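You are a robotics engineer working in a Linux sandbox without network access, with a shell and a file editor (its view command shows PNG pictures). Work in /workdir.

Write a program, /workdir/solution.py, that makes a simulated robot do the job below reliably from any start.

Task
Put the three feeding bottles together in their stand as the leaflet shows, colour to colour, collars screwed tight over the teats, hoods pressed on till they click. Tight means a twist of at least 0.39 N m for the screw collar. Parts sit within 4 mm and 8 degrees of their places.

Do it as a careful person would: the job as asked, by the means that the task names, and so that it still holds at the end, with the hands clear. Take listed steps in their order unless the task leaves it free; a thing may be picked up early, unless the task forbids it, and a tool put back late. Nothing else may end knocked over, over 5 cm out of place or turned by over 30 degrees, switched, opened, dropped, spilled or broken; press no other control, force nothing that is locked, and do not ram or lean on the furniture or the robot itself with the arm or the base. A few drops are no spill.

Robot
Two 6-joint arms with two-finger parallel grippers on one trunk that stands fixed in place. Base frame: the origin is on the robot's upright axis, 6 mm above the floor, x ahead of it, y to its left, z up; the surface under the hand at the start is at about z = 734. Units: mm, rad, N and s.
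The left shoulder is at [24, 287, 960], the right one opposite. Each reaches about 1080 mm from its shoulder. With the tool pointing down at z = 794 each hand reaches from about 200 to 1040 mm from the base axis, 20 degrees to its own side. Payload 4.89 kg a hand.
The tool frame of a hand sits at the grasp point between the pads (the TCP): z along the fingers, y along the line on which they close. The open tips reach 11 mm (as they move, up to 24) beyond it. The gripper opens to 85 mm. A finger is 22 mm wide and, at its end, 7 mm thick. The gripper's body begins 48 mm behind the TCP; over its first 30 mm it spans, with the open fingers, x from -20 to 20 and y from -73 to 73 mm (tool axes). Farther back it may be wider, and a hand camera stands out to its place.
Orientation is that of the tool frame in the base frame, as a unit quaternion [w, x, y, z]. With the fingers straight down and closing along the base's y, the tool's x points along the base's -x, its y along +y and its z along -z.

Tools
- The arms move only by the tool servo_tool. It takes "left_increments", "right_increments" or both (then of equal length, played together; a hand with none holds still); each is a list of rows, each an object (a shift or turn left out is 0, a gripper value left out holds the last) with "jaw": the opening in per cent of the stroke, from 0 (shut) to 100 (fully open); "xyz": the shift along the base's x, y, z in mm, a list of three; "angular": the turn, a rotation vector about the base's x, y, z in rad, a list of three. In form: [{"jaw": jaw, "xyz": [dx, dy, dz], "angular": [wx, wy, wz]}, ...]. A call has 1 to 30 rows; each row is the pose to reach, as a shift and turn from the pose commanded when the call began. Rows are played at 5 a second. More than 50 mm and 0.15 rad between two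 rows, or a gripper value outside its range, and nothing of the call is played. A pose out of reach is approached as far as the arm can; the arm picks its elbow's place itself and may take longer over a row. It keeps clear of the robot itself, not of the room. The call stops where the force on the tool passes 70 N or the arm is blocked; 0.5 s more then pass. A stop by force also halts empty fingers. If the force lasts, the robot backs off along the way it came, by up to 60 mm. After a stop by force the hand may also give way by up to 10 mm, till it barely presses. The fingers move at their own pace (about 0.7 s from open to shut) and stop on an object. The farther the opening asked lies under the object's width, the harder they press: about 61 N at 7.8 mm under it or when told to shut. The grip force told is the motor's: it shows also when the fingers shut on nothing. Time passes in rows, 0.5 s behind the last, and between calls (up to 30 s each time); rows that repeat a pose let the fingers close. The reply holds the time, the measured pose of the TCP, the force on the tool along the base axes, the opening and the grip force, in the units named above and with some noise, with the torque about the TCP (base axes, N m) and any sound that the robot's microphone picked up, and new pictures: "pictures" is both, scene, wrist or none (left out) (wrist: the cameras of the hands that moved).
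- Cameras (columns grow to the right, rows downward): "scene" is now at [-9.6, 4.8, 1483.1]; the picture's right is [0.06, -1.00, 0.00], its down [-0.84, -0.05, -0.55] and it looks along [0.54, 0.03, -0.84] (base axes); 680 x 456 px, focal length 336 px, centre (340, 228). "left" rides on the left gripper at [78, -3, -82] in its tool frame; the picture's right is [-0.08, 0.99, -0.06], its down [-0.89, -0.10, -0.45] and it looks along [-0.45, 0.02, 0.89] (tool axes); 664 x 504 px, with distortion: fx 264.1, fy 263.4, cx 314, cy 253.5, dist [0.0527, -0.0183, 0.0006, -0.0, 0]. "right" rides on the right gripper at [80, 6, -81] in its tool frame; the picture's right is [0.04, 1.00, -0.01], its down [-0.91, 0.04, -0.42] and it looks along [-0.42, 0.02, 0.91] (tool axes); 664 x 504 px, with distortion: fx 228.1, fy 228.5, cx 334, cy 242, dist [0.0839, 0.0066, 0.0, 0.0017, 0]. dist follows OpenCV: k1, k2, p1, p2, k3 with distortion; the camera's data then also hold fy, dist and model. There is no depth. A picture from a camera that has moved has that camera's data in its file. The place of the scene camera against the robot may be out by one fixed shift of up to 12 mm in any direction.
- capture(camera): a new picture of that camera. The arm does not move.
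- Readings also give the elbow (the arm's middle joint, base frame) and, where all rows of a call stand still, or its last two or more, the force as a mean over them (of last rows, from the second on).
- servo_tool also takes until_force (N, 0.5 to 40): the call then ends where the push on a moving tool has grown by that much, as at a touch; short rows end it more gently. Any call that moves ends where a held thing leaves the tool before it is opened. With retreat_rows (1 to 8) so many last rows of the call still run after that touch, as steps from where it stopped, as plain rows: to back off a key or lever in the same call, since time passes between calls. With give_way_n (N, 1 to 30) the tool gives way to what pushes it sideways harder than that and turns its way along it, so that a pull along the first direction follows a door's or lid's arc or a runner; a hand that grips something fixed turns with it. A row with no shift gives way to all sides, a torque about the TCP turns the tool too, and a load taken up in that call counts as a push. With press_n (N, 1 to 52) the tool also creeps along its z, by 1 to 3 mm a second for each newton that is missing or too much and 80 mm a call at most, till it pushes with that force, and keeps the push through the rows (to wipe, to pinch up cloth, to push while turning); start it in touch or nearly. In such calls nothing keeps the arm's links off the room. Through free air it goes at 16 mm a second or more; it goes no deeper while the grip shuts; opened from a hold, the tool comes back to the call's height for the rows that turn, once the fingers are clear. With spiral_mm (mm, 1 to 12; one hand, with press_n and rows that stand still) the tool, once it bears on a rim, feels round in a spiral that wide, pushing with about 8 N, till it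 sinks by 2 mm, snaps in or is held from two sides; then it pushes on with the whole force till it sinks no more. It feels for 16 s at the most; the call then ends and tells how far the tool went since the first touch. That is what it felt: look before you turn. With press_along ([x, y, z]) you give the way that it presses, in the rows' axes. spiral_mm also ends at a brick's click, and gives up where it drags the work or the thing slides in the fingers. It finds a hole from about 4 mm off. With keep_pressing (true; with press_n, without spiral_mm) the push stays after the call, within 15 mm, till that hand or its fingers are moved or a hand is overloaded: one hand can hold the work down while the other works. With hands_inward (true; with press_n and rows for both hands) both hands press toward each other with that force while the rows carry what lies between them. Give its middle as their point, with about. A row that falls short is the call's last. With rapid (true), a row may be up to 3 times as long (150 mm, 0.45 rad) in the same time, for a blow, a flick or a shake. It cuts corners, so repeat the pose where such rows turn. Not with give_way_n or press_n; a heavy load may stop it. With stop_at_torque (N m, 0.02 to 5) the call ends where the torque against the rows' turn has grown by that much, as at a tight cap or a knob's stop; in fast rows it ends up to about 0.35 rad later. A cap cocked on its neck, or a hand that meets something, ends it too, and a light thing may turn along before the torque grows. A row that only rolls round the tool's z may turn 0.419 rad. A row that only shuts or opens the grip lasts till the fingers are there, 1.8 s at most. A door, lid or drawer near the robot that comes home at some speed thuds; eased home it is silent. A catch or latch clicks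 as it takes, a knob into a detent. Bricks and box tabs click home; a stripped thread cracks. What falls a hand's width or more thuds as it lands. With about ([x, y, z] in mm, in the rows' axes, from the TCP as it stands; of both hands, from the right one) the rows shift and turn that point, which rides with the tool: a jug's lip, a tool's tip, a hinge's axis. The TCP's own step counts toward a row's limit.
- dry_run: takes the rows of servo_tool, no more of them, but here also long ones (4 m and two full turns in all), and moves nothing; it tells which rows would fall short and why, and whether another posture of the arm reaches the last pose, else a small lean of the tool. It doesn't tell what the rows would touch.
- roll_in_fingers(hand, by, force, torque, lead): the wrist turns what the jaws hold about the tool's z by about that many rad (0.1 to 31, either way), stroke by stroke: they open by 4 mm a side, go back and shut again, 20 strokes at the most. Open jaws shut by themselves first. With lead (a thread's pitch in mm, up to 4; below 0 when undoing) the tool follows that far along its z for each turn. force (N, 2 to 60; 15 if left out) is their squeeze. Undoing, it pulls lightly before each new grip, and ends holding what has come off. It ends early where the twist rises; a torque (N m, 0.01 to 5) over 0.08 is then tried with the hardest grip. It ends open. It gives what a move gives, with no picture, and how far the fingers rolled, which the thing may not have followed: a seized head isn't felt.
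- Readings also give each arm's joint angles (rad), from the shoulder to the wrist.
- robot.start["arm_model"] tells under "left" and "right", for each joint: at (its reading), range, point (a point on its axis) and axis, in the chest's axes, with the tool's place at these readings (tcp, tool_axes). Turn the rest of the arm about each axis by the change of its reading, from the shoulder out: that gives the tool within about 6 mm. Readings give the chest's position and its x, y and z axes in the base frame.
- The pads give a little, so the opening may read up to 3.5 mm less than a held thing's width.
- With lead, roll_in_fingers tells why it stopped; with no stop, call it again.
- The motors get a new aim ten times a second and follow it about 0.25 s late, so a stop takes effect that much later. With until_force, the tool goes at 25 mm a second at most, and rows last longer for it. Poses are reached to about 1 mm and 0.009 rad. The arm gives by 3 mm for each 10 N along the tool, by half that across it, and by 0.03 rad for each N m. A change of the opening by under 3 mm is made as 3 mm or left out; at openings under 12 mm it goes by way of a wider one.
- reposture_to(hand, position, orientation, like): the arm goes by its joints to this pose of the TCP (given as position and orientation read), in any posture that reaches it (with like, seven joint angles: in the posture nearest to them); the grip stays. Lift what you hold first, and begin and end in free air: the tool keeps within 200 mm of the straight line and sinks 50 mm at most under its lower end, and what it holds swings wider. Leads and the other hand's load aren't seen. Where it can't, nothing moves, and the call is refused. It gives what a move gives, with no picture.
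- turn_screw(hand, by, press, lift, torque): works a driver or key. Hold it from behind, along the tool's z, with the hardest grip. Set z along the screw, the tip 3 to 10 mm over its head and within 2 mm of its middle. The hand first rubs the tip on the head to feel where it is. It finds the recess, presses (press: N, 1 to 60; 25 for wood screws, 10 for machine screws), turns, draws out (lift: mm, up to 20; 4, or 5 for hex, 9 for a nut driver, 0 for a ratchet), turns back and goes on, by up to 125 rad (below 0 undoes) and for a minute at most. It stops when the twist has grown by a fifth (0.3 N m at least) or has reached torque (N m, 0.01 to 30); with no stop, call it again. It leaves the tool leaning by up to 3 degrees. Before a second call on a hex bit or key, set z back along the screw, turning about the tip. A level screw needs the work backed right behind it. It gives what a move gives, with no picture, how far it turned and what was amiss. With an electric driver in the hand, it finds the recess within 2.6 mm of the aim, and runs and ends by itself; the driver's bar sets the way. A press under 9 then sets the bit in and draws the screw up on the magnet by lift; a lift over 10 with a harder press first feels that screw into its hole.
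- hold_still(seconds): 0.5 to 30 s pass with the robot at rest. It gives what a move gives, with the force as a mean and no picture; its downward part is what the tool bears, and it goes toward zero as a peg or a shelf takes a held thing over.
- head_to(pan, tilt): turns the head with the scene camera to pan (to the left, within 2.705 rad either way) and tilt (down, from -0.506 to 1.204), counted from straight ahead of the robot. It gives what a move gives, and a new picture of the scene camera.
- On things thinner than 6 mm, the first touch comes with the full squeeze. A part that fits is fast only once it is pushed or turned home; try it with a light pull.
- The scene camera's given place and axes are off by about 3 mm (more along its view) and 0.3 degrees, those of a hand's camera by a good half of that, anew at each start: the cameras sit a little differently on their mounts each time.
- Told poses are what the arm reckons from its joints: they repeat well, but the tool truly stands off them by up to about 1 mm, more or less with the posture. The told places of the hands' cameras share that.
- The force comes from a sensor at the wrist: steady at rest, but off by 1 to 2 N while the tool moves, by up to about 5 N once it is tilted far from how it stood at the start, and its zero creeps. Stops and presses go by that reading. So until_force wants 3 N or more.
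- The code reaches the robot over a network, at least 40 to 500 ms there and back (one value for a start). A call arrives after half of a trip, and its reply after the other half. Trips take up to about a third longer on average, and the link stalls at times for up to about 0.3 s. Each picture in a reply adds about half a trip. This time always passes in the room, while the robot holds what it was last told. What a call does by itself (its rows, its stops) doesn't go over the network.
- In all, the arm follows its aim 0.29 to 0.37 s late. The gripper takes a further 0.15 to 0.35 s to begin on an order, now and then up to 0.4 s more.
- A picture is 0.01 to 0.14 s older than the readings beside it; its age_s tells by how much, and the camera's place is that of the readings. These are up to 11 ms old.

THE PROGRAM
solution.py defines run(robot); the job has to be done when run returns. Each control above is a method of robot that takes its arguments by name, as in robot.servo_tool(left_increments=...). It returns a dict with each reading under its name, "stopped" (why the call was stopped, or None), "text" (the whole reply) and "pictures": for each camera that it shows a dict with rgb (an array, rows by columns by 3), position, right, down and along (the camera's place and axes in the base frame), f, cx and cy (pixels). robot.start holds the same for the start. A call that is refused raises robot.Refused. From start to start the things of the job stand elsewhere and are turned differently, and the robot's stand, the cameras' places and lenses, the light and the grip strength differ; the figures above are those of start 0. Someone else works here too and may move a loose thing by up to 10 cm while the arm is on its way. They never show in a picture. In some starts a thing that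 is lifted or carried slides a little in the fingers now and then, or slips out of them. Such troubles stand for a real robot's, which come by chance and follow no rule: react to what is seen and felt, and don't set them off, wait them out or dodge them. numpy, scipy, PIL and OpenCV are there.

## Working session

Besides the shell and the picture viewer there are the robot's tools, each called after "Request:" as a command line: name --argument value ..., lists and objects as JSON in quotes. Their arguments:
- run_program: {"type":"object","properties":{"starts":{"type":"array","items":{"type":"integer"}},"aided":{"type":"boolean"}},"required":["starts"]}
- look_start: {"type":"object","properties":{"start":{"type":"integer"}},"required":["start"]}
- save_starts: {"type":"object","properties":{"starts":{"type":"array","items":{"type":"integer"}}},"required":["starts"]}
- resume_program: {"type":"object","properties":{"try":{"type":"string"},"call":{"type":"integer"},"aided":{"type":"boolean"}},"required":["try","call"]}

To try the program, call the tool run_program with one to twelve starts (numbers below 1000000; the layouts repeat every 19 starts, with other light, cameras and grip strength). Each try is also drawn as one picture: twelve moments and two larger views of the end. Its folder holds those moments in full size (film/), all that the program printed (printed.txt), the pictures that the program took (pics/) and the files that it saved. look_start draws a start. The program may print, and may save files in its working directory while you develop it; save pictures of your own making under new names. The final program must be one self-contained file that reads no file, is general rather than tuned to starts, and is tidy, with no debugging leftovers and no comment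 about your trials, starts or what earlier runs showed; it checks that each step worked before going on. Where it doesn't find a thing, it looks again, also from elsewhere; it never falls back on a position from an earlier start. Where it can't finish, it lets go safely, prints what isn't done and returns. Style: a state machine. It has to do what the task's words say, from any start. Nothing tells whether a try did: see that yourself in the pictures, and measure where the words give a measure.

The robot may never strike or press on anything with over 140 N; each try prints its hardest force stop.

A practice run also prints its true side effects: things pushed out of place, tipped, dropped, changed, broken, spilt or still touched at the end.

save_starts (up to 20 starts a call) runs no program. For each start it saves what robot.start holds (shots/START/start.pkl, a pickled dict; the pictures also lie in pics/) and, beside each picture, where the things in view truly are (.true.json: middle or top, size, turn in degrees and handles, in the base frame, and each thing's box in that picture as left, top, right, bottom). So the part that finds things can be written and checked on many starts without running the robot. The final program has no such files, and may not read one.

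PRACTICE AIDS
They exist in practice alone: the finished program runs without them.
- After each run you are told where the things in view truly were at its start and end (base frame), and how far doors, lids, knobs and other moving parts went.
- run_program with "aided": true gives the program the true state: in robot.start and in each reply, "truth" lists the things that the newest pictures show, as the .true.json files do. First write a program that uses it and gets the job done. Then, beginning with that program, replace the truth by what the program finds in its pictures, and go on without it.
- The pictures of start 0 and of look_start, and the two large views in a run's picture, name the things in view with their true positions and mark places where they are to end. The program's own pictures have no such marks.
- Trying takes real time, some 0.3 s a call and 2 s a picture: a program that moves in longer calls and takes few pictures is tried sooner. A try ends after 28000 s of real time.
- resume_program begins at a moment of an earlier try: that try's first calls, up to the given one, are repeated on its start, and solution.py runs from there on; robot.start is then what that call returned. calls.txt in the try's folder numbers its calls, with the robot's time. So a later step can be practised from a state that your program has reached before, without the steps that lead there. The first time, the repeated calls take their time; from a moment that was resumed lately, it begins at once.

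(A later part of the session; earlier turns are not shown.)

```bash
cd /workdir; mkdir -p dev; cat > dev/mont.py <<'E'
import pickle, numpy as np, cv2, json
ims=[]
for s in range(19):
    d=pickle.load(open(f'shots/{s}/start.pkl','rb'))
    im=d['pictures']['scene']['rgb'].copy()
    cv2.putText(im,str(s),(10,30),0,1,(255,255,0),2)
    ims.append(im)
    print(s,d['left_position'],d['right_position'],d['left_orientation'],d['head pan, tilt'],d['pictures']['scene']['position'],d['pictures']['scene']['f'],im.shape,d['pictures']['left']['f'],d['pictures']['right']['f'],d['pictures']['left']['rgb'].shape)
    t=json.load(open(f'shots/{s}/pics/000_scene.true.json'))
    for th in t['things']: print('    ',th['name'],th['centre'],th['size'],th['yaw'],th['tilt'],th['foot_top_z'])
ims.append(ims[0]*0)
for k in range(5):
    m=np.vstack([np.hstack(ims[4*k:4*k+2]),np.hstack(ims[4*k+2:4*k+4])])
    cv2.imwrite(f'pics/m{k}.png',m[...,::-1])
E
python3 dev/mont.py
```

```text
0 [540.2, 149.6, 1087.5] [688.7, -286.3, 1007.6] [0.0, 0.0, 1.0, 0.0] [0.063, 0.993] [  -9.6    4.8 1483.1] 335.5 (456, 680, 3) 264.1 228.1 (504, 664, 3)
     bottle stand [534.0, 12.0, 748.0] [284.0, 93.0, 28.0] 172.0 0 [734.0, 762.0]
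     feeding bottle [672.0, 296.0, 782.0] [55.0, 53.0, 96.0] -142.0 0 [734.0, 830.0]
     latex teat [550.0, 357.0, 757.0] [41.0, 40.0, 47.0] -112.0 0 [734.0, 781.0]
     feeding bottle [339.0, 105.0, 782.0] [55.0, 53.0, 96.0] 34.0 0 [734.0, 830.0]
     latex teat [301.0, -246.0, 757.0] [41.0, 40.0, 47.0] 156.0 0 [734.0, 781.0]
     feeding bottle [439.0, 453.0, 782.0] [55.0, 53.0, 96.0] -79.0 0 [734.0, 830.0]
     latex teat [424.0, 200.0, 757.0] [41.0, 40.0, 47.0] -118.0 0 [734.0, 781.0]
     screw collar [291.0, -327.0, 745.0] [55.0, 53.0, 23.0] -127.0 0 [734.0, 757.0]
     teat hood [617.0, 125.0, 757.0] [54.0, 52.0, 47.0] -6.0 0 [734.0, 780.0]
     screw collar [552.0, -280.0, 745.0] [55.0, 53.0, 23.0] 87.0 0 [734.0, 757.0]
     teat hood [414.0, -285.0, 757.0] [54.0, 52.0, 47.0] -34.0 0 [734.0, 780.0]
     screw collar [580.0, -211.0, 745.0] [55.0, 53.0, 23.0] 10.0 0 [734.0, 757.0]
     teat hood [408.0, -178.0, 757.0] [54.0, 52.0, 47.0] 141.0 0 [734.0, 780.0]
     bottle leaflet [840.0, 25.0, 866.0] [419.0, 192.0, 265.0] -105.0 0 [734.0, 999.0]
1 [534.1, 168.6, 1075.5] [649.4, -476.9, 1074.4] [-0.001, 0.0, 1.0, 0.0] [0.194, 0.967] [  -9.    15.1 1485.2] 283.1 (456, 680, 3) 262.0 229.8 (504, 664, 3)
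     bottle stand [446.0, 92.0, 760.0] [285.0, 94.0, 29.0] 77.0 0 [746.0, 775.0]
     feeding bottle [389.0, 454.0, 794.0] [55.0, 54.0, 97.0] 86.0 0 [746.0, 843.0]
     latex teat [609.0, 7.0, 770.0] [41.0, 40.0, 47.0] -46.0 0 [746.0, 793.0]
     feeding bottle [648.0, 57.0, 794.0] [55.0, 54.0, 97.0] 127.0 0 [746.0, 843.0]
     latex teat [331.0, 362.0, 770.0] [41.0, 40.0, 47.0] 156.0 0 [746.0, 793.0]
     feeding bottle [503.0, 325.0, 794.0] [55.0, 54.0, 97.0] -166.0 0 [746.0, 843.0]
     latex teat [458.0, -254.0, 770.0] [41.0, 40.0, 47.0] -55.0 0 [746.0, 793.0]
     screw collar [646.0, -325.0, 758.0] [55.0, 54.0, 23.0] 166.0 0 [746.0, 770.0]
     teat hood [699.0, 433.0, 770.0] [54.0, 53.0, 47.0] -83.0 0 [746.0, 793.0]
     screw collar [553.0, -142.0, 758.0] [55.0, 54.0, 23.0] 130.0 0 [746.0, 770.0]
     teat hood [330.0, 122.0, 770.0] [54.0, 53.0, 47.0] -144.0 0 [746.0, 793.0]
     screw collar [339.0, -237.0, 758.0] [55.0, 54.0, 23.0] 126.0 0 [746.0, 770.0]
     teat hood [448.0, -342.0, 770.0] [54.0, 53.0, 47.0] -4.0 0 [746.0, 793.0]
     bottle leaflet [813.0, 118.0, 884.0] [438.0, 201.0, 276.0] -84.0 0 [746.0, 1023.0]
2 [628.1, 240.8, 1072.8] [666.1, -242.7, 1032.3] [0.0, -0.001, 1.0, 0.0] [-0.175, 0.857] [  -1.6  -14.9 1494.3] 326.9 (456, 680, 3) 258.1 224.2 (504, 664, 3)
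     bottle stand [762.0, -148.0, 749.0] [264.0, 87.0, 26.0] -80.0 0 [736.0, 763.0]
     feeding bottle [855.0, 15.0, 781.0] [51.0, 50.0, 90.0] -166.0 0 [736.0, 826.0]
     latex teat [617.0, 53.0, 758.0] [38.0, 37.0, 44.0] -78.0 0 [736.0, 780.0]
     feeding bottle [725.0, 45.0, 781.0] [51.0, 50.0, 90.0] 98.0 0 [736.0, 826.0]
     latex teat [647.0, -110.0, 758.0] [38.0, 37.0, 44.0] 95.0 0 [736.0, 780.0]
     feeding bottle [675.0, 263.0, 781.0] [51.0, 50.0, 90.0] 8.0 0 [736.0, 826.0]
     latex teat [641.0, 181.0, 758.0] [38.0, 37.0, 44.0] 65.0 0 [736.0, 780.0]
     screw collar [763.0, -342.0, 747.0] [51.0, 50.0, 22.0] 164.0 0 [736.0, 758.0]
     teat hood [703.0, -419.0, 758.0] [50.0, 49.0, 43.0] -5.0 0 [736.0, 780.0]
     screw collar [628.0, -267.0, 747.0] [51.0, 50.0, 22.0] -42.0 0 [736.0, 758.0]
     teat hood [733.0, -511.0, 758.0] [50.0, 49.0, 43.0] 72.0 0 [736.0, 780.0]
     screw collar [822.0, -559.0, 747.0] [51.0, 50.0, 22.0] -120.0 0 [736.0, 758.0]
     teat hood [557.0, 249.0, 758.0] [50.0, 49.0, 43.0] -88.0 0 [736.0, 780.0]
3 [589.4, 338.6, 1075.8] [538.8, -156.1, 1089.6] [0.0, 0.0, 1.0, 0.0] [-0.187, 0.941] [  -7.1  -15.  1487.3] 271.0 (456, 680, 3) 214.2 219.0 (504, 664, 3)
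     bottle stand [562.0, -122.0, 758.0] [293.0, 96.0, 29.0] -43.0 0 [744.0, 773.0]
     feeding bottle [475.0, 310.0, 793.0] [57.0, 55.0, 99.0] 0.0 0 [744.0, 843.0]
     latex teat [421.0, 153.0, 768.0] [43.0, 41.0, 49.0] -149.0 0 [744.0, 792.0]
     feeding bottle [650.0, 335.0, 793.0] [57.0, 55.0, 99.0] -18.0 0 [744.0, 843.0]
     latex teat [399.0, 18.0, 768.0] [43.0, 41.0, 49.0] 3.0 0 [744.0, 792.0]
     feeding bottle [685.0, 70.0, 793.0] [57.0, 55.0, 99.0] -169.0 0 [744.0, 843.0]
     latex teat [726.0, 208.0, 768.0] [43.0, 41.0, 49.0] -48.0 0 [744.0, 792.0]
     screw collar [428.0, -299.0, 756.0] [57.0, 55.0, 24.0] 140.0 0 [744.0, 768.0]
     teat hood [366.0, -438.0, 768.0] [56.0, 54.0, 48.0] -15.0 0 [744.0, 792.0]
     screw collar [338.0, -296.0, 756.0] [57.0, 55.0, 24.0] -51.0 0 [744.0, 768.0]
     teat hood [489.0, -556.0, 768.0] [56.0, 54.0, 48.0] 143.0 0 [744.0, 792.0]
     screw collar [555.0, -369.0, 756.0] [57.0, 55.0, 24.0] 53.0 0 [744.0, 768.0]
     teat hood [514.0, 170.0, 768.0] [56.0, 54.0, 48.0] 124.0 0 [744.0, 792.0]
     bottle leaflet [847.0, -181.0, 876.0] [419.0, 192.0, 264.0] -104.0 0 [744.0, 1008.0]
4 [557.7, 55.3, 1032.8] [565.2, -419.8, 983.0] [0.0, 0.0, 1.0, 0.0] [-0.133, 0.902] [  -3.9  -11.  1490.3] 287.0 (456, 680, 3) 239.9 267.3 (504, 664, 3)
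     bottle stand [657.0, -139.0, 751.0] [274.0, 90.0, 27.0] -109.0 0 [737.0, 765.0]
     feeding bottle [733.0, 100.0, 784.0] [53.0, 52.0, 93.0] -146.0 0 [737.0, 830.0]
     latex teat [453.0, -23.0, 760.0] [40.0, 39.0, 46.0] 135.0 0 [737.0, 783.0]
     feeding bottle [527.0, 331.0, 784.0] [53.0, 52.0, 93.0] 97.0 0 [737.0, 830.0]
     latex teat [554.0, 194.0, 760.0] [40.0, 39.0, 46.0] -141.0 0 [737.0, 783.0]
     feeding bottle [636.0, 40.0, 784.0] [53.0, 52.0, 93.0] -5.0 0 [737.0, 830.0]
     latex teat [624.0, -521.0, 760.0] [40.0, 39.0, 46.0] -151.0 0 [737.0, 783.0]
     screw collar [485.0, -264.0, 749.0] [53.0, 52.0, 23.0] 72.0 0 [737.0, 760.0]
     teat hood [643.0, -424.0, 760.0] [52.0, 51.0, 45.0] 63.0 0 [737.0, 782.0]
     screw collar [421.0, -137.0, 749.0] [53.0, 52.0, 23.0] -118.0 0 [737.0, 760.0]
     teat hood [468.0, 75.0, 760.0] [52.0, 51.0, 45.0] -120.0 0 [737.0, 782.0]
     screw collar [377.0, -270.0, 749.0] [53.0, 52.0, 23.0] 112.0 0 [737.0, 760.0]
     teat hood [485.0, -168.0, 760.0] [52.0, 51.0, 45.0] -3.0 0 [737.0, 782.0]
     bottle leaflet [890.0, -197.0, 880.0] [450.0, 206.0, 284.0] -93.0 0 [737.0, 1022.0]
5 [558.9, 234.7, 1004.5] [663.1, -246.6, 1069.9] [0.002, 0.0, 1.0, 0.001] [-0.028, 0.913] [  -3.9   -2.3 1489.5] 285.7 (456, 680, 3) 249.4 208.9 (504, 664, 3)
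     bottle stand [628.0, 132.0, 749.0] [300.0, 99.0, 30.0] 72.0 0 [734.0, 764.0]
     feeding bottle [775.0, 97.0, 785.0] [58.0, 56.0, 102.0] 61.0 0 [734.0, 836.0]
     latex teat [351.0, -336.0, 759.0] [44.0, 42.0, 50.0] 92.0 0 [734.0, 784.0]
     feeding bottle [700.0, 314.0, 785.0] [58.0, 56.0, 102.0] -12.0 0 [734.0, 836.0]
     latex teat [493.0, 205.0, 759.0] [44.0, 42.0, 50.0] 156.0 0 [734.0, 784.0]
     feeding bottle [497.0, 69.0, 785.0] [58.0, 56.0, 102.0] -41.0 0 [734.0, 836.0]
     latex teat [468.0, -68.0, 759.0] [44.0, 42.0, 50.0] 86.0 0 [734.0, 784.0]
     screw collar [530.0, -126.0, 746.0] [58.0, 56.0, 25.0] 76.0 0 [734.0, 759.0]
     teat hood [607.0, -284.0, 759.0] [57.0, 55.0, 49.0] -73.0 0 [734.0, 783.0]
     screw collar [539.0, -331.0, 746.0] [58.0, 56.0, 25.0] 26.0 0 [734.0, 759.0]
     teat hood [623.0, 373.0, 759.0] [57.0, 55.0, 49.0] -28.0 0 [734.0, 783.0]
     screw collar [392.0, -123.0, 746.0] [58.0, 56.0, 25.0] -69.0 0 [734.0, 759.0]
     teat hood [662.0, -158.0, 759.0] [57.0, 55.0, 49.0] -158.0 0 [734.0, 783.0]
     bottle leaflet [935.0, -51.0, 877.0] [452.0, 207.0, 286.0] -105.0 0 [734.0, 1020.0]
6 [640.6, 193.8, 977.9] [648.9, -269.1, 1051.6] [0.0, 0.0, 1.0, 0.0] [-0.255, 0.977] [ -10.7  -19.6 1484.4] 296.3 (456, 680, 3) 230.0 199.2 (504, 664, 3)
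     bottle stand [463.0, -178.0, 747.0] [271.0, 89.0, 27.0] -110.0 0 [734.0, 761.0]
     feeding bottle [524.0, 260.0, 780.0] [52.0, 51.0, 92.0] -93.0 0 [734.0, 826.0]
     latex teat [384.0, -351.0, 756.0] [39.0, 38.0, 45.0] -85.0 0 [734.0, 779.0]
     feeding bottle [627.0, 129.0, 780.0] [52.0, 51.0, 92.0] -140.0 0 [734.0, 826.0]
     latex teat [569.0, -2.0, 756.0] [39.0, 38.0, 45.0] 87.0 0 [734.0, 779.0]
     feeding bottle [480.0, 94.0, 780.0] [52.0, 51.0, 92.0] -148.0 0 [734.0, 826.0]
     latex teat [372.0, 46.0, 756.0] [39.0, 38.0, 45.0] -167.0 0 [734.0, 779.0]
     screw collar [339.0, -263.0, 745.0] [52.0, 51.0, 22.0] -118.0 0 [734.0, 756.0]
     teat hood [586.0, -281.0, 756.0] [51.0, 50.0, 44.0] 156.0 0 [734.0, 778.0]
     screw collar [402.0, -56.0, 745.0] [52.0, 51.0, 22.0] -175.0 0 [734.0, 756.0]
     teat hood [619.0, -204.0, 756.0] [51.0, 50.0, 44.0] -34.0 0 [734.0, 778.0]
     screw collar [375.0, -535.0, 745.0] [52.0, 51.0, 22.0] 39.0 0 [734.0, 756.0]
     teat hood [721.0, 167.0, 756.0] [51.0, 50.0, 44.0] -95.0 0 [734.0, 778.0]
     bottle leaflet [812.0, -135.0, 872.0] [437.0, 200.0, 276.0] -96.0 0 [734.0, 1010.0]
7 [581.8, 188.1, 1036.1] [590.6, -238.1, 1071.2] [0.001, 0.001, 1.0, 0.0] [-0.051, 1.037] [ -12.7   -3.7 1480. ] 286.3 (456, 680, 3) 232.0 241.8 (504, 664, 3)
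     bottle stand [446.0, 81.0, 758.0] [296.0, 97.0, 30.0] -76.0 0 [743.0, 773.0]
     feeding bottle [557.0, 323.0, 793.0] [57.0, 56.0, 101.0] -61.0 0 [743.0, 844.0]
     latex teat [486.0, 451.0, 768.0] [43.0, 42.0, 49.0] 32.0 0 [743.0, 792.0]
     feeding bottle [598.0, 194.0, 793.0] [57.0, 56.0, 101.0] -19.0 0 [743.0, 844.0]
     latex teat [329.0, -124.0, 768.0] [43.0, 42.0, 49.0] -55.0 0 [743.0, 792.0]
     feeding bottle [574.0, 115.0, 793.0] [57.0, 56.0, 101.0] -142.0 0 [743.0, 844.0]
     latex teat [288.0, 161.0, 768.0] [43.0, 42.0, 49.0] 117.0 0 [743.0, 792.0]
     screw collar [462.0, -298.0, 755.0] [57.0, 56.0, 24.0] -141.0 0 [743.0, 768.0]
     teat hood [398.0, -171.0, 768.0] [56.0, 55.0, 49.0] 34.0 0 [743.0, 792.0]
     screw collar [577.0, -222.0, 755.0] [57.0, 56.0, 24.0] -12.0 0 [743.0, 768.0]
     teat hood [332.0, 256.0, 768.0] [56.0, 55.0, 49.0] -63.0 0 [743.0, 792.0]
     screw collar [283.0, -34.0, 755.0] [57.0, 56.0, 24.0] -72.0 0 [743.0, 768.0]
     teat hood [336.0, -365.0, 768.0] [56.0, 55.0, 49.0] -82.0 0 [743.0, 792.0]
     bottle leaflet [789.0, 51.0, 875.0] [416.0, 191.0, 263.0] -87.0 0 [743.0, 1006.0]
8 [540.3, 148.2, 1080.4] [676.8, -352.6, 998.0] [-0.001, 0.0, 1.0, 0.0] [-0.19, 0.923] [  -6.1  -15.5 1488.7] 267.5 (456, 680, 3) 226.6 200.0 (504, 664, 3)
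     bottle stand [656.0, -30.0, 758.0] [272.0, 89.0, 27.0] -84.0 0 [744.0, 771.0]
     feeding bottle [492.0, 143.0, 790.0] [52.0, 51.0, 92.0] 89.0 0 [744.0, 836.0]
     latex teat [503.0, -264.0, 767.0] [39.0, 38.0, 45.0] 103.0 0 [744.0, 789.0]
     feeding bottle [543.0, 319.0, 790.0] [52.0, 51.0, 92.0] 58.0 0 [744.0, 836.0]
     latex teat [433.0, 176.0, 767.0] [39.0, 38.0, 45.0] 63.0 0 [744.0, 789.0]
     feeding bottle [419.0, -117.0, 790.0] [52.0, 51.0, 92.0] -124.0 0 [744.0, 836.0]
     latex teat [474.0, -41.0, 767.0] [39.0, 38.0, 45.0] -63.0 0 [744.0, 789.0]
     screw collar [623.0, -431.0, 755.0] [52.0, 51.0, 22.0] -33.0 0 [744.0, 766.0]
     teat hood [410.0, -290.0, 766.0] [51.0, 50.0, 45.0] -157.0 0 [744.0, 789.0]
     screw collar [493.0, -534.0, 755.0] [52.0, 51.0, 22.0] -164.0 0 [744.0, 766.0]
     teat hood [491.0, 218.0, 766.0] [51.0, 50.0, 45.0] -32.0 0 [744.0, 789.0]
     screw collar [466.0, -342.0, 755.0] [52.0, 51.0, 22.0] 7.0 0 [744.0, 766.0]
     teat hood [661.0, -283.0, 766.0] [51.0, 50.0, 45.0] 92.0 0 [744.0, 789.0]
     bottle leaflet [917.0, -134.0, 880.0] [429.0, 197.0, 271.0] -99.0 0 [744.0, 1015.0]
9 [629.3, 307.7, 1082.6] [573.3, -236.5, 1084.2] [0.0, 0.0, 1.0, 0.0] [-0.091, 0.88] [  -2.1   -7.7 1492.3] 280.4 (456, 680, 3) 234.1 197.8 (504, 664, 3)
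     bottle stand [628.0, 19.0, 759.0] [287.0, 94.0, 29.0] -77.0 0 [745.0, 774.0]
     feeding bottle [682.0, 325.0, 793.0] [55.0, 54.0, 97.0] 92.0 0 [745.0, 842.0]
     latex teat [510.0, 19.0, 769.0] [42.0, 41.0, 48.0] 23.0 0 [745.0, 792.0]
     feeding bottle [522.0, 277.0, 793.0] [55.0, 54.0, 97.0] 135.0 0 [745.0, 842.0]
     latex teat [441.0, 312.0, 769.0] [42.0, 41.0, 48.0] -2.0 0 [745.0, 792.0]
     feeding bottle [489.0, 102.0, 793.0] [55.0, 54.0, 97.0] 26.0 0 [745.0, 842.0]
     latex teat [700.0, 178.0, 769.0] [42.0, 41.0, 48.0] 25.0 0 [745.0, 792.0]
     screw collar [633.0, -454.0, 757.0] [55.0, 54.0, 24.0] 24.0 0 [745.0, 768.0]
     teat hood [623.0, -265.0, 768.0] [54.0, 53.0, 47.0] 146.0 0 [745.0, 792.0]
     screw collar [694.0, -179.0, 757.0] [55.0, 54.0, 24.0] 107.0 0 [745.0, 768.0]
     teat hood [506.0, -91.0, 768.0] [54.0, 53.0, 47.0] 41.0 0 [745.0, 792.0]
     screw collar [822.0, -114.0, 757.0] [55.0, 54.0, 24.0] -165.0 0 [745.0, 768.0]
     teat hood [528.0, -311.0, 768.0] [54.0, 53.0, 47.0] 61.0 0 [745.0, 792.0]
10 [640.6, 229.0, 1057.9] [663.5, -353.6, 1083.7] [0.0, 0.0, 1.0, 0.0] [-0.04, 0.991] [  -9.2   -3.1 1483.4] 258.2 (456, 680, 3) 251.6 255.9 (504, 664, 3)
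     bottle stand [475.0, -58.0, 749.0] [274.0, 90.0, 27.0] -76.0 0 [735.0, 762.0]
     feeding bottle [342.0, 223.0, 781.0] [53.0, 52.0, 93.0] 75.0 0 [735.0, 828.0]
     latex teat [574.0, 376.0, 758.0] [40.0, 39.0, 46.0] 165.0 0 [735.0, 780.0]
     feeding bottle [583.0, 166.0, 781.0] [53.0, 52.0, 93.0] -68.0 0 [735.0, 828.0]
     latex teat [748.0, -359.0, 758.0] [40.0, 39.0, 46.0] 107.0 0 [735.0, 780.0]
     feeding bottle [284.0, 297.0, 781.0] [53.0, 52.0, 93.0] -34.0 0 [735.0, 828.0]
     latex teat [387.0, -50.0, 758.0] [40.0, 39.0, 46.0] -3.0 0 [735.0, 780.0]
     screw collar [310.0, 23.0, 746.0] [53.0, 52.0, 23.0] -26.0 0 [735.0, 757.0]
     teat hood [601.0, -47.0, 757.0] [52.0, 51.0, 45.0] 79.0 0 [735.0, 780.0]
     screw collar [574.0, -255.0, 746.0] [53.0, 52.0, 23.0] 120.0 0 [735.0, 757.0]
     teat hood [760.0, -274.0, 757.0] [52.0, 51.0, 45.0] -116.0 0 [735.0, 780.0]
     screw collar [345.0, -150.0, 746.0] [53.0, 52.0, 23.0] -48.0 0 [735.0, 757.0]
     teat hood [589.0, -116.0, 757.0] [52.0, 51.0, 45.0] -3.0 0 [735.0, 780.0]
     bottle leaflet [790.0, 49.0, 870.0] [426.0, 196.0, 269.0] -82.0 0 [735.0, 1004.0]
11 [694.7, 273.2, 996.1] [698.4, -297.9, 1005.3] [-0.001, 0.001, 1.0, 0.0] [-0.058, 0.904] [  -3.4   -4.8 1490.4] 345.0 (456, 680, 3) 201.2 186.2 (504, 664, 3)
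     bottle stand [510.0, -2.0, 756.0] [259.0, 85.0, 26.0] 1.0 0 [743.0, 769.0]
     feeding bottle [757.0, -26.0, 787.0] [50.0, 49.0, 88.0] -96.0 0 [743.0, 831.0]
     latex teat [676.0, -185.0, 765.0] [38.0, 37.0, 43.0] -98.0 0 [743.0, 786.0]
     feeding bottle [552.0, 163.0, 787.0] [50.0, 49.0, 88.0] -120.0 0 [743.0, 831.0]
     latex teat [494.0, -439.0, 765.0] [38.0, 37.0, 43.0] -154.0 0 [743.0, 786.0]
     feeding bottle [489.0, 303.0, 787.0] [50.0, 49.0, 88.0] -64.0 0 [743.0, 831.0]
     latex teat [589.0, -343.0, 765.0] [38.0, 37.0, 43.0] -140.0 0 [743.0, 786.0]
     screw collar [509.0, -238.0, 754.0] [50.0, 49.0, 21.0] 138.0 0 [743.0, 764.0]
     teat hood [423.0, 173.0, 764.0] [49.0, 48.0, 42.0] -72.0 0 [743.0, 786.0]
     screw collar [386.0, -239.0, 754.0] [50.0, 49.0, 21.0] -82.0 0 [743.0, 764.0]
     teat hood [527.0, 86.0, 764.0] [49.0, 48.0, 42.0] 92.0 0 [743.0, 786.0]
     screw collar [687.0, -434.0, 754.0] [50.0, 49.0, 21.0] -64.0 0 [743.0, 764.0]
     teat hood [554.0, 363.0, 764.0] [49.0, 48.0, 42.0] -5.0 0 [743.0, 786.0]
     bottle leaflet [902.0, 6.0, 873.0] [412.0, 189.0, 261.0] -93.0 0 [743.0, 1004.0]
12 [647.3, 388.0, 1030.1] [542.6, -141.2, 1048.7] [0.0, 0.0, 1.0, 0.0] [0.019, 0.955] [-6.7000e+00  1.4000e+00  1.4862e+03] 316.8 (456, 680, 3) 217.3 231.7 (504, 664, 3)
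     bottle stand [493.0, -36.0, 752.0] [275.0, 90.0, 28.0] 77.0 0 [739.0, 766.0]
     feeding bottle [642.0, 218.0, 785.0] [53.0, 52.0, 93.0] 37.0 0 [739.0, 832.0]
     latex teat [416.0, -299.0, 761.0] [40.0, 39.0, 46.0] 72.0 0 [739.0, 784.0]
     feeding bottle [483.0, 288.0, 785.0] [53.0, 52.0, 93.0] -147.0 0 [739.0, 832.0]
     latex teat [435.0, 372.0, 761.0] [40.0, 39.0, 46.0] 154.0 0 [739.0, 784.0]
     feeding bottle [666.0, 26.0, 785.0] [53.0, 52.0, 93.0] 108.0 0 [739.0, 832.0]
     latex teat [433.0, 184.0, 761.0] [40.0, 39.0, 46.0] -30.0 0 [739.0, 784.0]
     screw collar [606.0, -52.0, 750.0] [53.0, 52.0, 23.0] 135.0 0 [739.0, 761.0]
     teat hood [582.0, -393.0, 761.0] [52.0, 51.0, 45.0] 1.0 0 [739.0, 784.0]
     screw collar [499.0, -268.0, 750.0] [53.0, 52.0, 23.0] 34.0 0 [739.0, 761.0]
     teat hood [352.0, -248.0, 761.0] [52.0, 51.0, 45.0] 136.0 0 [739.0, 784.0]
     screw collar [641.0, -287.0, 750.0] [53.0, 52.0, 23.0] -3.0 0 [739.0, 761.0]
     teat hood [691.0, 101.0, 761.0] [52.0, 51.0, 45.0] -88.0 0 [739.0, 784.0]
     bottle leaflet [853.0, -54.0, 864.0] [397.0, 182.0, 251.0] -97.0 0 [739.0, 989.0]
13 [660.8, 413.2, 1066.3] [579.4, -136.6, 996.4] [0.0, 0.0, 1.0, 0.0] [0.122, 0.913] [  -4.5   10.  1489.5] 261.1 (456, 680, 3) 205.4 236.9 (504, 664, 3)
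     bottle stand [563.0, 1.0, 747.0] [285.0, 94.0, 29.0] -80.0 0 [733.0, 761.0]
     feeding bottle [610.0, 455.0, 781.0] [55.0, 54.0, 97.0] 174.0 0 [733.0, 829.0]
     latex teat [607.0, -200.0, 756.0] [41.0, 40.0, 47.0] 36.0 0 [733.0, 780.0]
     feeding bottle [746.0, 66.0, 781.0] [55.0, 54.0, 97.0] 176.0 0 [733.0, 829.0]
     latex teat [390.0, 185.0, 756.0] [41.0, 40.0, 47.0] -72.0 0 [733.0, 780.0]
     feeding bottle [451.0, 101.0, 781.0] [55.0, 54.0, 97.0] -9.0 0 [733.0, 829.0]
     latex teat [526.0, 302.0, 756.0] [41.0, 40.0, 47.0] -174.0 0 [733.0, 780.0]
     screw collar [681.0, -254.0, 744.0] [55.0, 54.0, 23.0] 61.0 0 [733.0, 756.0]
     teat hood [432.0, -123.0, 756.0] [54.0, 53.0, 47.0] 33.0 0 [733.0, 780.0]
     screw collar [718.0, -420.0, 744.0] [55.0, 54.0, 23.0] -161.0 0 [733.0, 756.0]
     teat hood [447.0, -297.0, 756.0] [54.0, 53.0, 47.0] 16.0 0 [733.0, 780.0]
     screw collar [506.0, -367.0, 744.0] [55.0, 54.0, 23.0] 52.0 0 [733.0, 756.0]
     teat hood [578.0, 383.0, 756.0] [54.0, 53.0, 47.0] 47.0 0 [733.0, 780.0]
     bottle leaflet [905.0, 92.0, 857.0] [395.0, 181.0, 250.0] -90.0 0 [733.0, 982.0]
14 [685.9, 232.4, 1020.3] [667.3, -397.2, 993.5] [0.0, 0.0, 1.0, 0.0] [-0.026, 0.942] [  -5.8   -2.  1487.2] 328.5 (456, 680, 3) 226.4 215.4 (504, 664, 3)
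     bottle stand [450.0, -76.0, 759.0] [280.0, 92.0, 28.0] 74.0 0 [745.0, 773.0]
     feeding bottle [646.0, 101.0, 792.0] [54.0, 53.0, 95.0] -38.0 0 [745.0, 840.0]
     latex teat [402.0, 371.0, 768.0] [41.0, 40.0, 47.0] -106.0 0 [745.0, 791.0]
     feeding bottle [432.0, 278.0, 792.0] [54.0, 53.0, 95.0] -105.0 0 [745.0, 840.0]
     latex teat [635.0, -133.0, 768.0] [41.0, 40.0, 47.0] -103.0 0 [745.0, 791.0]
     feeding bottle [485.0, 168.0, 792.0] [54.0, 53.0, 95.0] -172.0 0 [745.0, 840.0]
     latex teat [362.0, -261.0, 768.0] [41.0, 40.0, 47.0] 177.0 0 [745.0, 791.0]
     screw collar [706.0, -438.0, 756.0] [54.0, 53.0, 23.0] -166.0 0 [745.0, 768.0]
     teat hood [578.0, -262.0, 768.0] [53.0, 52.0, 46.0] 177.0 0 [745.0, 791.0]
     screw collar [429.0, -308.0, 756.0] [54.0, 53.0, 23.0] -151.0 0 [745.0, 768.0]
     teat hood [703.0, 370.0, 768.0] [53.0, 52.0, 46.0] 155.0 0 [745.0, 791.0]
     screw collar [359.0, -414.0, 756.0] [54.0, 53.0, 23.0] -39.0 0 [745.0, 768.0]
     teat hood [562.0, 261.0, 768.0] [53.0, 52.0, 46.0] 152.0 0 [745.0, 791.0]
     bottle leaflet [833.0, 26.0, 868.0] [391.0, 179.0, 247.0] -103.0 0 [745.0, 992.0]
15 [629.0, 242.1, 1026.3] [668.8, -431.0, 1048.9] [0.001, 0.0, 1.0, 0.0] [-0.007, 0.977] [-8.2000e+00 -6.0000e-01  1.4845e+03] 259.3 (456, 680, 3) 255.7 220.3 (504, 664, 3)
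     bottle stand [383.0, 1.0, 747.0] [259.0, 85.0, 26.0] 86.0 0 [734.0, 760.0]
     feeding bottle [627.0, 105.0, 778.0] [50.0, 49.0, 88.0] 105.0 0 [734.0, 822.0]
     latex teat [500.0, -465.0, 756.0] [38.0, 37.0, 43.0] 80.0 0 [734.0, 777.0]
     feeding bottle [449.0, 244.0, 778.0] [50.0, 49.0, 88.0] 162.0 0 [734.0, 822.0]
     latex teat [540.0, 76.0, 756.0] [38.0, 37.0, 43.0] 112.0 0 [734.0, 777.0]
     feeding bottle [438.0, 406.0, 778.0] [50.0, 49.0, 88.0] 30.0 0 [734.0, 822.0]
     latex teat [691.0, -290.0, 756.0] [38.0, 37.0, 43.0] 43.0 0 [734.0, 777.0]
     screw collar [428.0, -312.0, 745.0] [50.0, 49.0, 21.0] 126.0 0 [734.0, 756.0]
     teat hood [367.0, 304.0, 756.0] [49.0, 48.0, 43.0] 170.0 0 [734.0, 777.0]
     screw collar [549.0, -163.0, 745.0] [50.0, 49.0, 21.0] -122.0 0 [734.0, 756.0]
     teat hood [521.0, 286.0, 756.0] [49.0, 48.0, 43.0] -47.0 0 [734.0, 777.0]
     screw collar [541.0, -366.0, 745.0] [50.0, 49.0, 21.0] 38.0 0 [734.0, 756.0]
     teat hood [519.0, -41.0, 756.0] [49.0, 48.0, 43.0] -155.0 0 [734.0, 777.0]
     bottle leaflet [807.0, 74.0, 875.0] [446.0, 204.0, 282.0] -82.0 0 [734.0, 1016.0]
16 [575.9, 386.2, 1046.9] [543.8, -136.2, 1021.3] [0.0, -0.001, 1.0, 0.0] [0.253, 0.984] [ -11.1   19.4 1484. ] 275.7 (456, 680, 3) 235.0 249.3 (504, 664, 3)
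     bottle stand [441.0, 117.0, 752.0] [270.0, 89.0, 27.0] -178.0 0 [738.0, 765.0]
     feeding bottle [330.0, 232.0, 784.0] [52.0, 51.0, 92.0] 0.0 0 [738.0, 830.0]
     latex teat [434.0, 367.0, 761.0] [39.0, 38.0, 45.0] -120.0 0 [738.0, 783.0]
     feeding bottle [596.0, 410.0, 784.0] [52.0, 51.0, 92.0] 49.0 0 [738.0, 830.0]
     latex teat [441.0, -203.0, 761.0] [39.0, 38.0, 45.0] -162.0 0 [738.0, 783.0]
     feeding bottle [535.0, 472.0, 784.0] [52.0, 51.0, 92.0] 50.0 0 [738.0, 830.0]
     latex teat [650.0, -219.0, 761.0] [39.0, 38.0, 45.0] -90.0 0 [738.0, 783.0]
     screw collar [311.0, -33.0, 749.0] [52.0, 51.0, 22.0] -102.0 0 [738.0, 761.0]
     teat hood [520.0, 274.0, 761.0] [51.0, 50.0, 44.0] -41.0 0 [738.0, 783.0]
     screw collar [515.0, -52.0, 749.0] [52.0, 51.0, 22.0] -149.0 0 [738.0, 761.0]
     teat hood [372.0, 387.0, 761.0] [51.0, 50.0, 44.0] 119.0 0 [738.0, 783.0]
     screw collar [499.0, -253.0, 749.0] [52.0, 51.0, 22.0] 152.0 0 [738.0, 761.0]
     teat hood [456.0, 15.0, 761.0] [51.0, 50.0, 44.0] -74.0 0 [738.0, 783.0]
     bottle leaflet [774.0, 99.0, 872.0] [423.0, 194.0, 267.0] -74.0 0 [738.0, 1006.0]
17 [554.8, 80.8, 1088.7] [500.1, -344.9, 1093.3] [0.0, 0.0, 1.0, 0.0] [-0.154, 0.949] [  -7.2  -12.2 1486.7] 292.9 (456, 680, 3) 235.3 285.2 (504, 664, 3)
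     bottle stand [472.0, -175.0, 757.0] [292.0, 96.0, 29.0] -101.0 0 [742.0, 771.0]
     feeding bottle [550.0, 344.0, 792.0] [56.0, 55.0, 99.0] 159.0 0 [742.0, 841.0]
     latex teat [628.0, 39.0, 766.0] [42.0, 41.0, 49.0] -121.0 0 [742.0, 791.0]
     feeding bottle [578.0, 191.0, 792.0] [56.0, 55.0, 99.0] 21.0 0 [742.0, 841.0]
     latex teat [507.0, 168.0, 766.0] [42.0, 41.0, 49.0] -13.0 0 [742.0, 791.0]
     feeding bottle [696.0, 173.0, 792.0] [56.0, 55.0, 99.0] 176.0 0 [742.0, 841.0]
     latex teat [680.0, -40.0, 766.0] [42.0, 41.0, 49.0] 134.0 0 [742.0, 791.0]
     screw collar [563.0, -518.0, 754.0] [56.0, 55.0, 24.0] 157.0 0 [742.0, 766.0]
     teat hood [554.0, 51.0, 766.0] [55.0, 54.0, 48.0] 132.0 0 [742.0, 790.0]
     screw collar [421.0, 63.0, 754.0] [56.0, 55.0, 24.0] -112.0 0 [742.0, 766.0]
     teat hood [636.0, -205.0, 766.0] [55.0, 54.0, 48.0] 114.0 0 [742.0, 790.0]
     screw collar [462.0, -447.0, 754.0] [56.0, 55.0, 24.0] -100.0 0 [742.0, 766.0]
     teat hood [625.0, -448.0, 766.0] [55.0, 54.0, 48.0] -9.0 0 [742.0, 790.0]
     bottle leaflet [889.0, -4.0, 876.0] [424.0, 194.0, 268.0] -84.0 0 [742.0, 1010.0]
18 [593.6, 79.8, 1042.7] [508.3, -400.8, 1043.2] [0.0, 0.001, 1.0, 0.0] [-0.126, 0.97] [  -8.3   -9.8 1484.9] 286.5 (456, 680, 3) 278.0 229.6 (504, 664, 3)
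     bottle stand [440.0, -61.0, 745.0] [293.0, 96.0, 29.0] -87.0 0 [730.0, 760.0]
     feeding bottle [561.0, 213.0, 780.0] [57.0, 55.0, 99.0] -25.0 0 [730.0, 830.0]
     latex teat [436.0, -425.0, 755.0] [42.0, 41.0, 49.0] 177.0 0 [730.0, 779.0]
     feeding bottle [558.0, -58.0, 780.0] [57.0, 55.0, 99.0] 163.0 0 [730.0, 830.0]
     latex teat [364.0, 162.0, 755.0] [42.0, 41.0, 49.0] -6.0 0 [730.0, 779.0]
     feeding bottle [428.0, 260.0, 780.0] [57.0, 55.0, 99.0] -27.0 0 [730.0, 830.0]
     latex teat [648.0, -355.0, 755.0] [42.0, 41.0, 49.0] -13.0 0 [730.0, 779.0]
     screw collar [586.0, -139.0, 742.0] [57.0, 55.0, 24.0] -32.0 0 [730.0, 754.0]
     teat hood [641.0, 81.0, 754.0] [55.0, 54.0, 48.0] -168.0 0 [730.0, 778.0]
     screw collar [344.0, -138.0, 742.0] [57.0, 55.0, 24.0] 61.0 0 [730.0, 754.0]
     teat hood [505.0, 361.0, 754.0] [55.0, 54.0, 48.0] 165.0 0 [730.0, 778.0]
     screw collar [314.0, -374.0, 742.0] [57.0, 55.0, 24.0] -163.0 0 [730.0, 754.0]
     teat hood [582.0, -254.0, 754.0] [55.0, 54.0, 48.0] -89.0 0 [730.0, 778.0]
     bottle leaflet [816.0, -4.0, 860.0] [410.0, 188.0, 259.0] -96.0 0 [730.0, 989.0]
```

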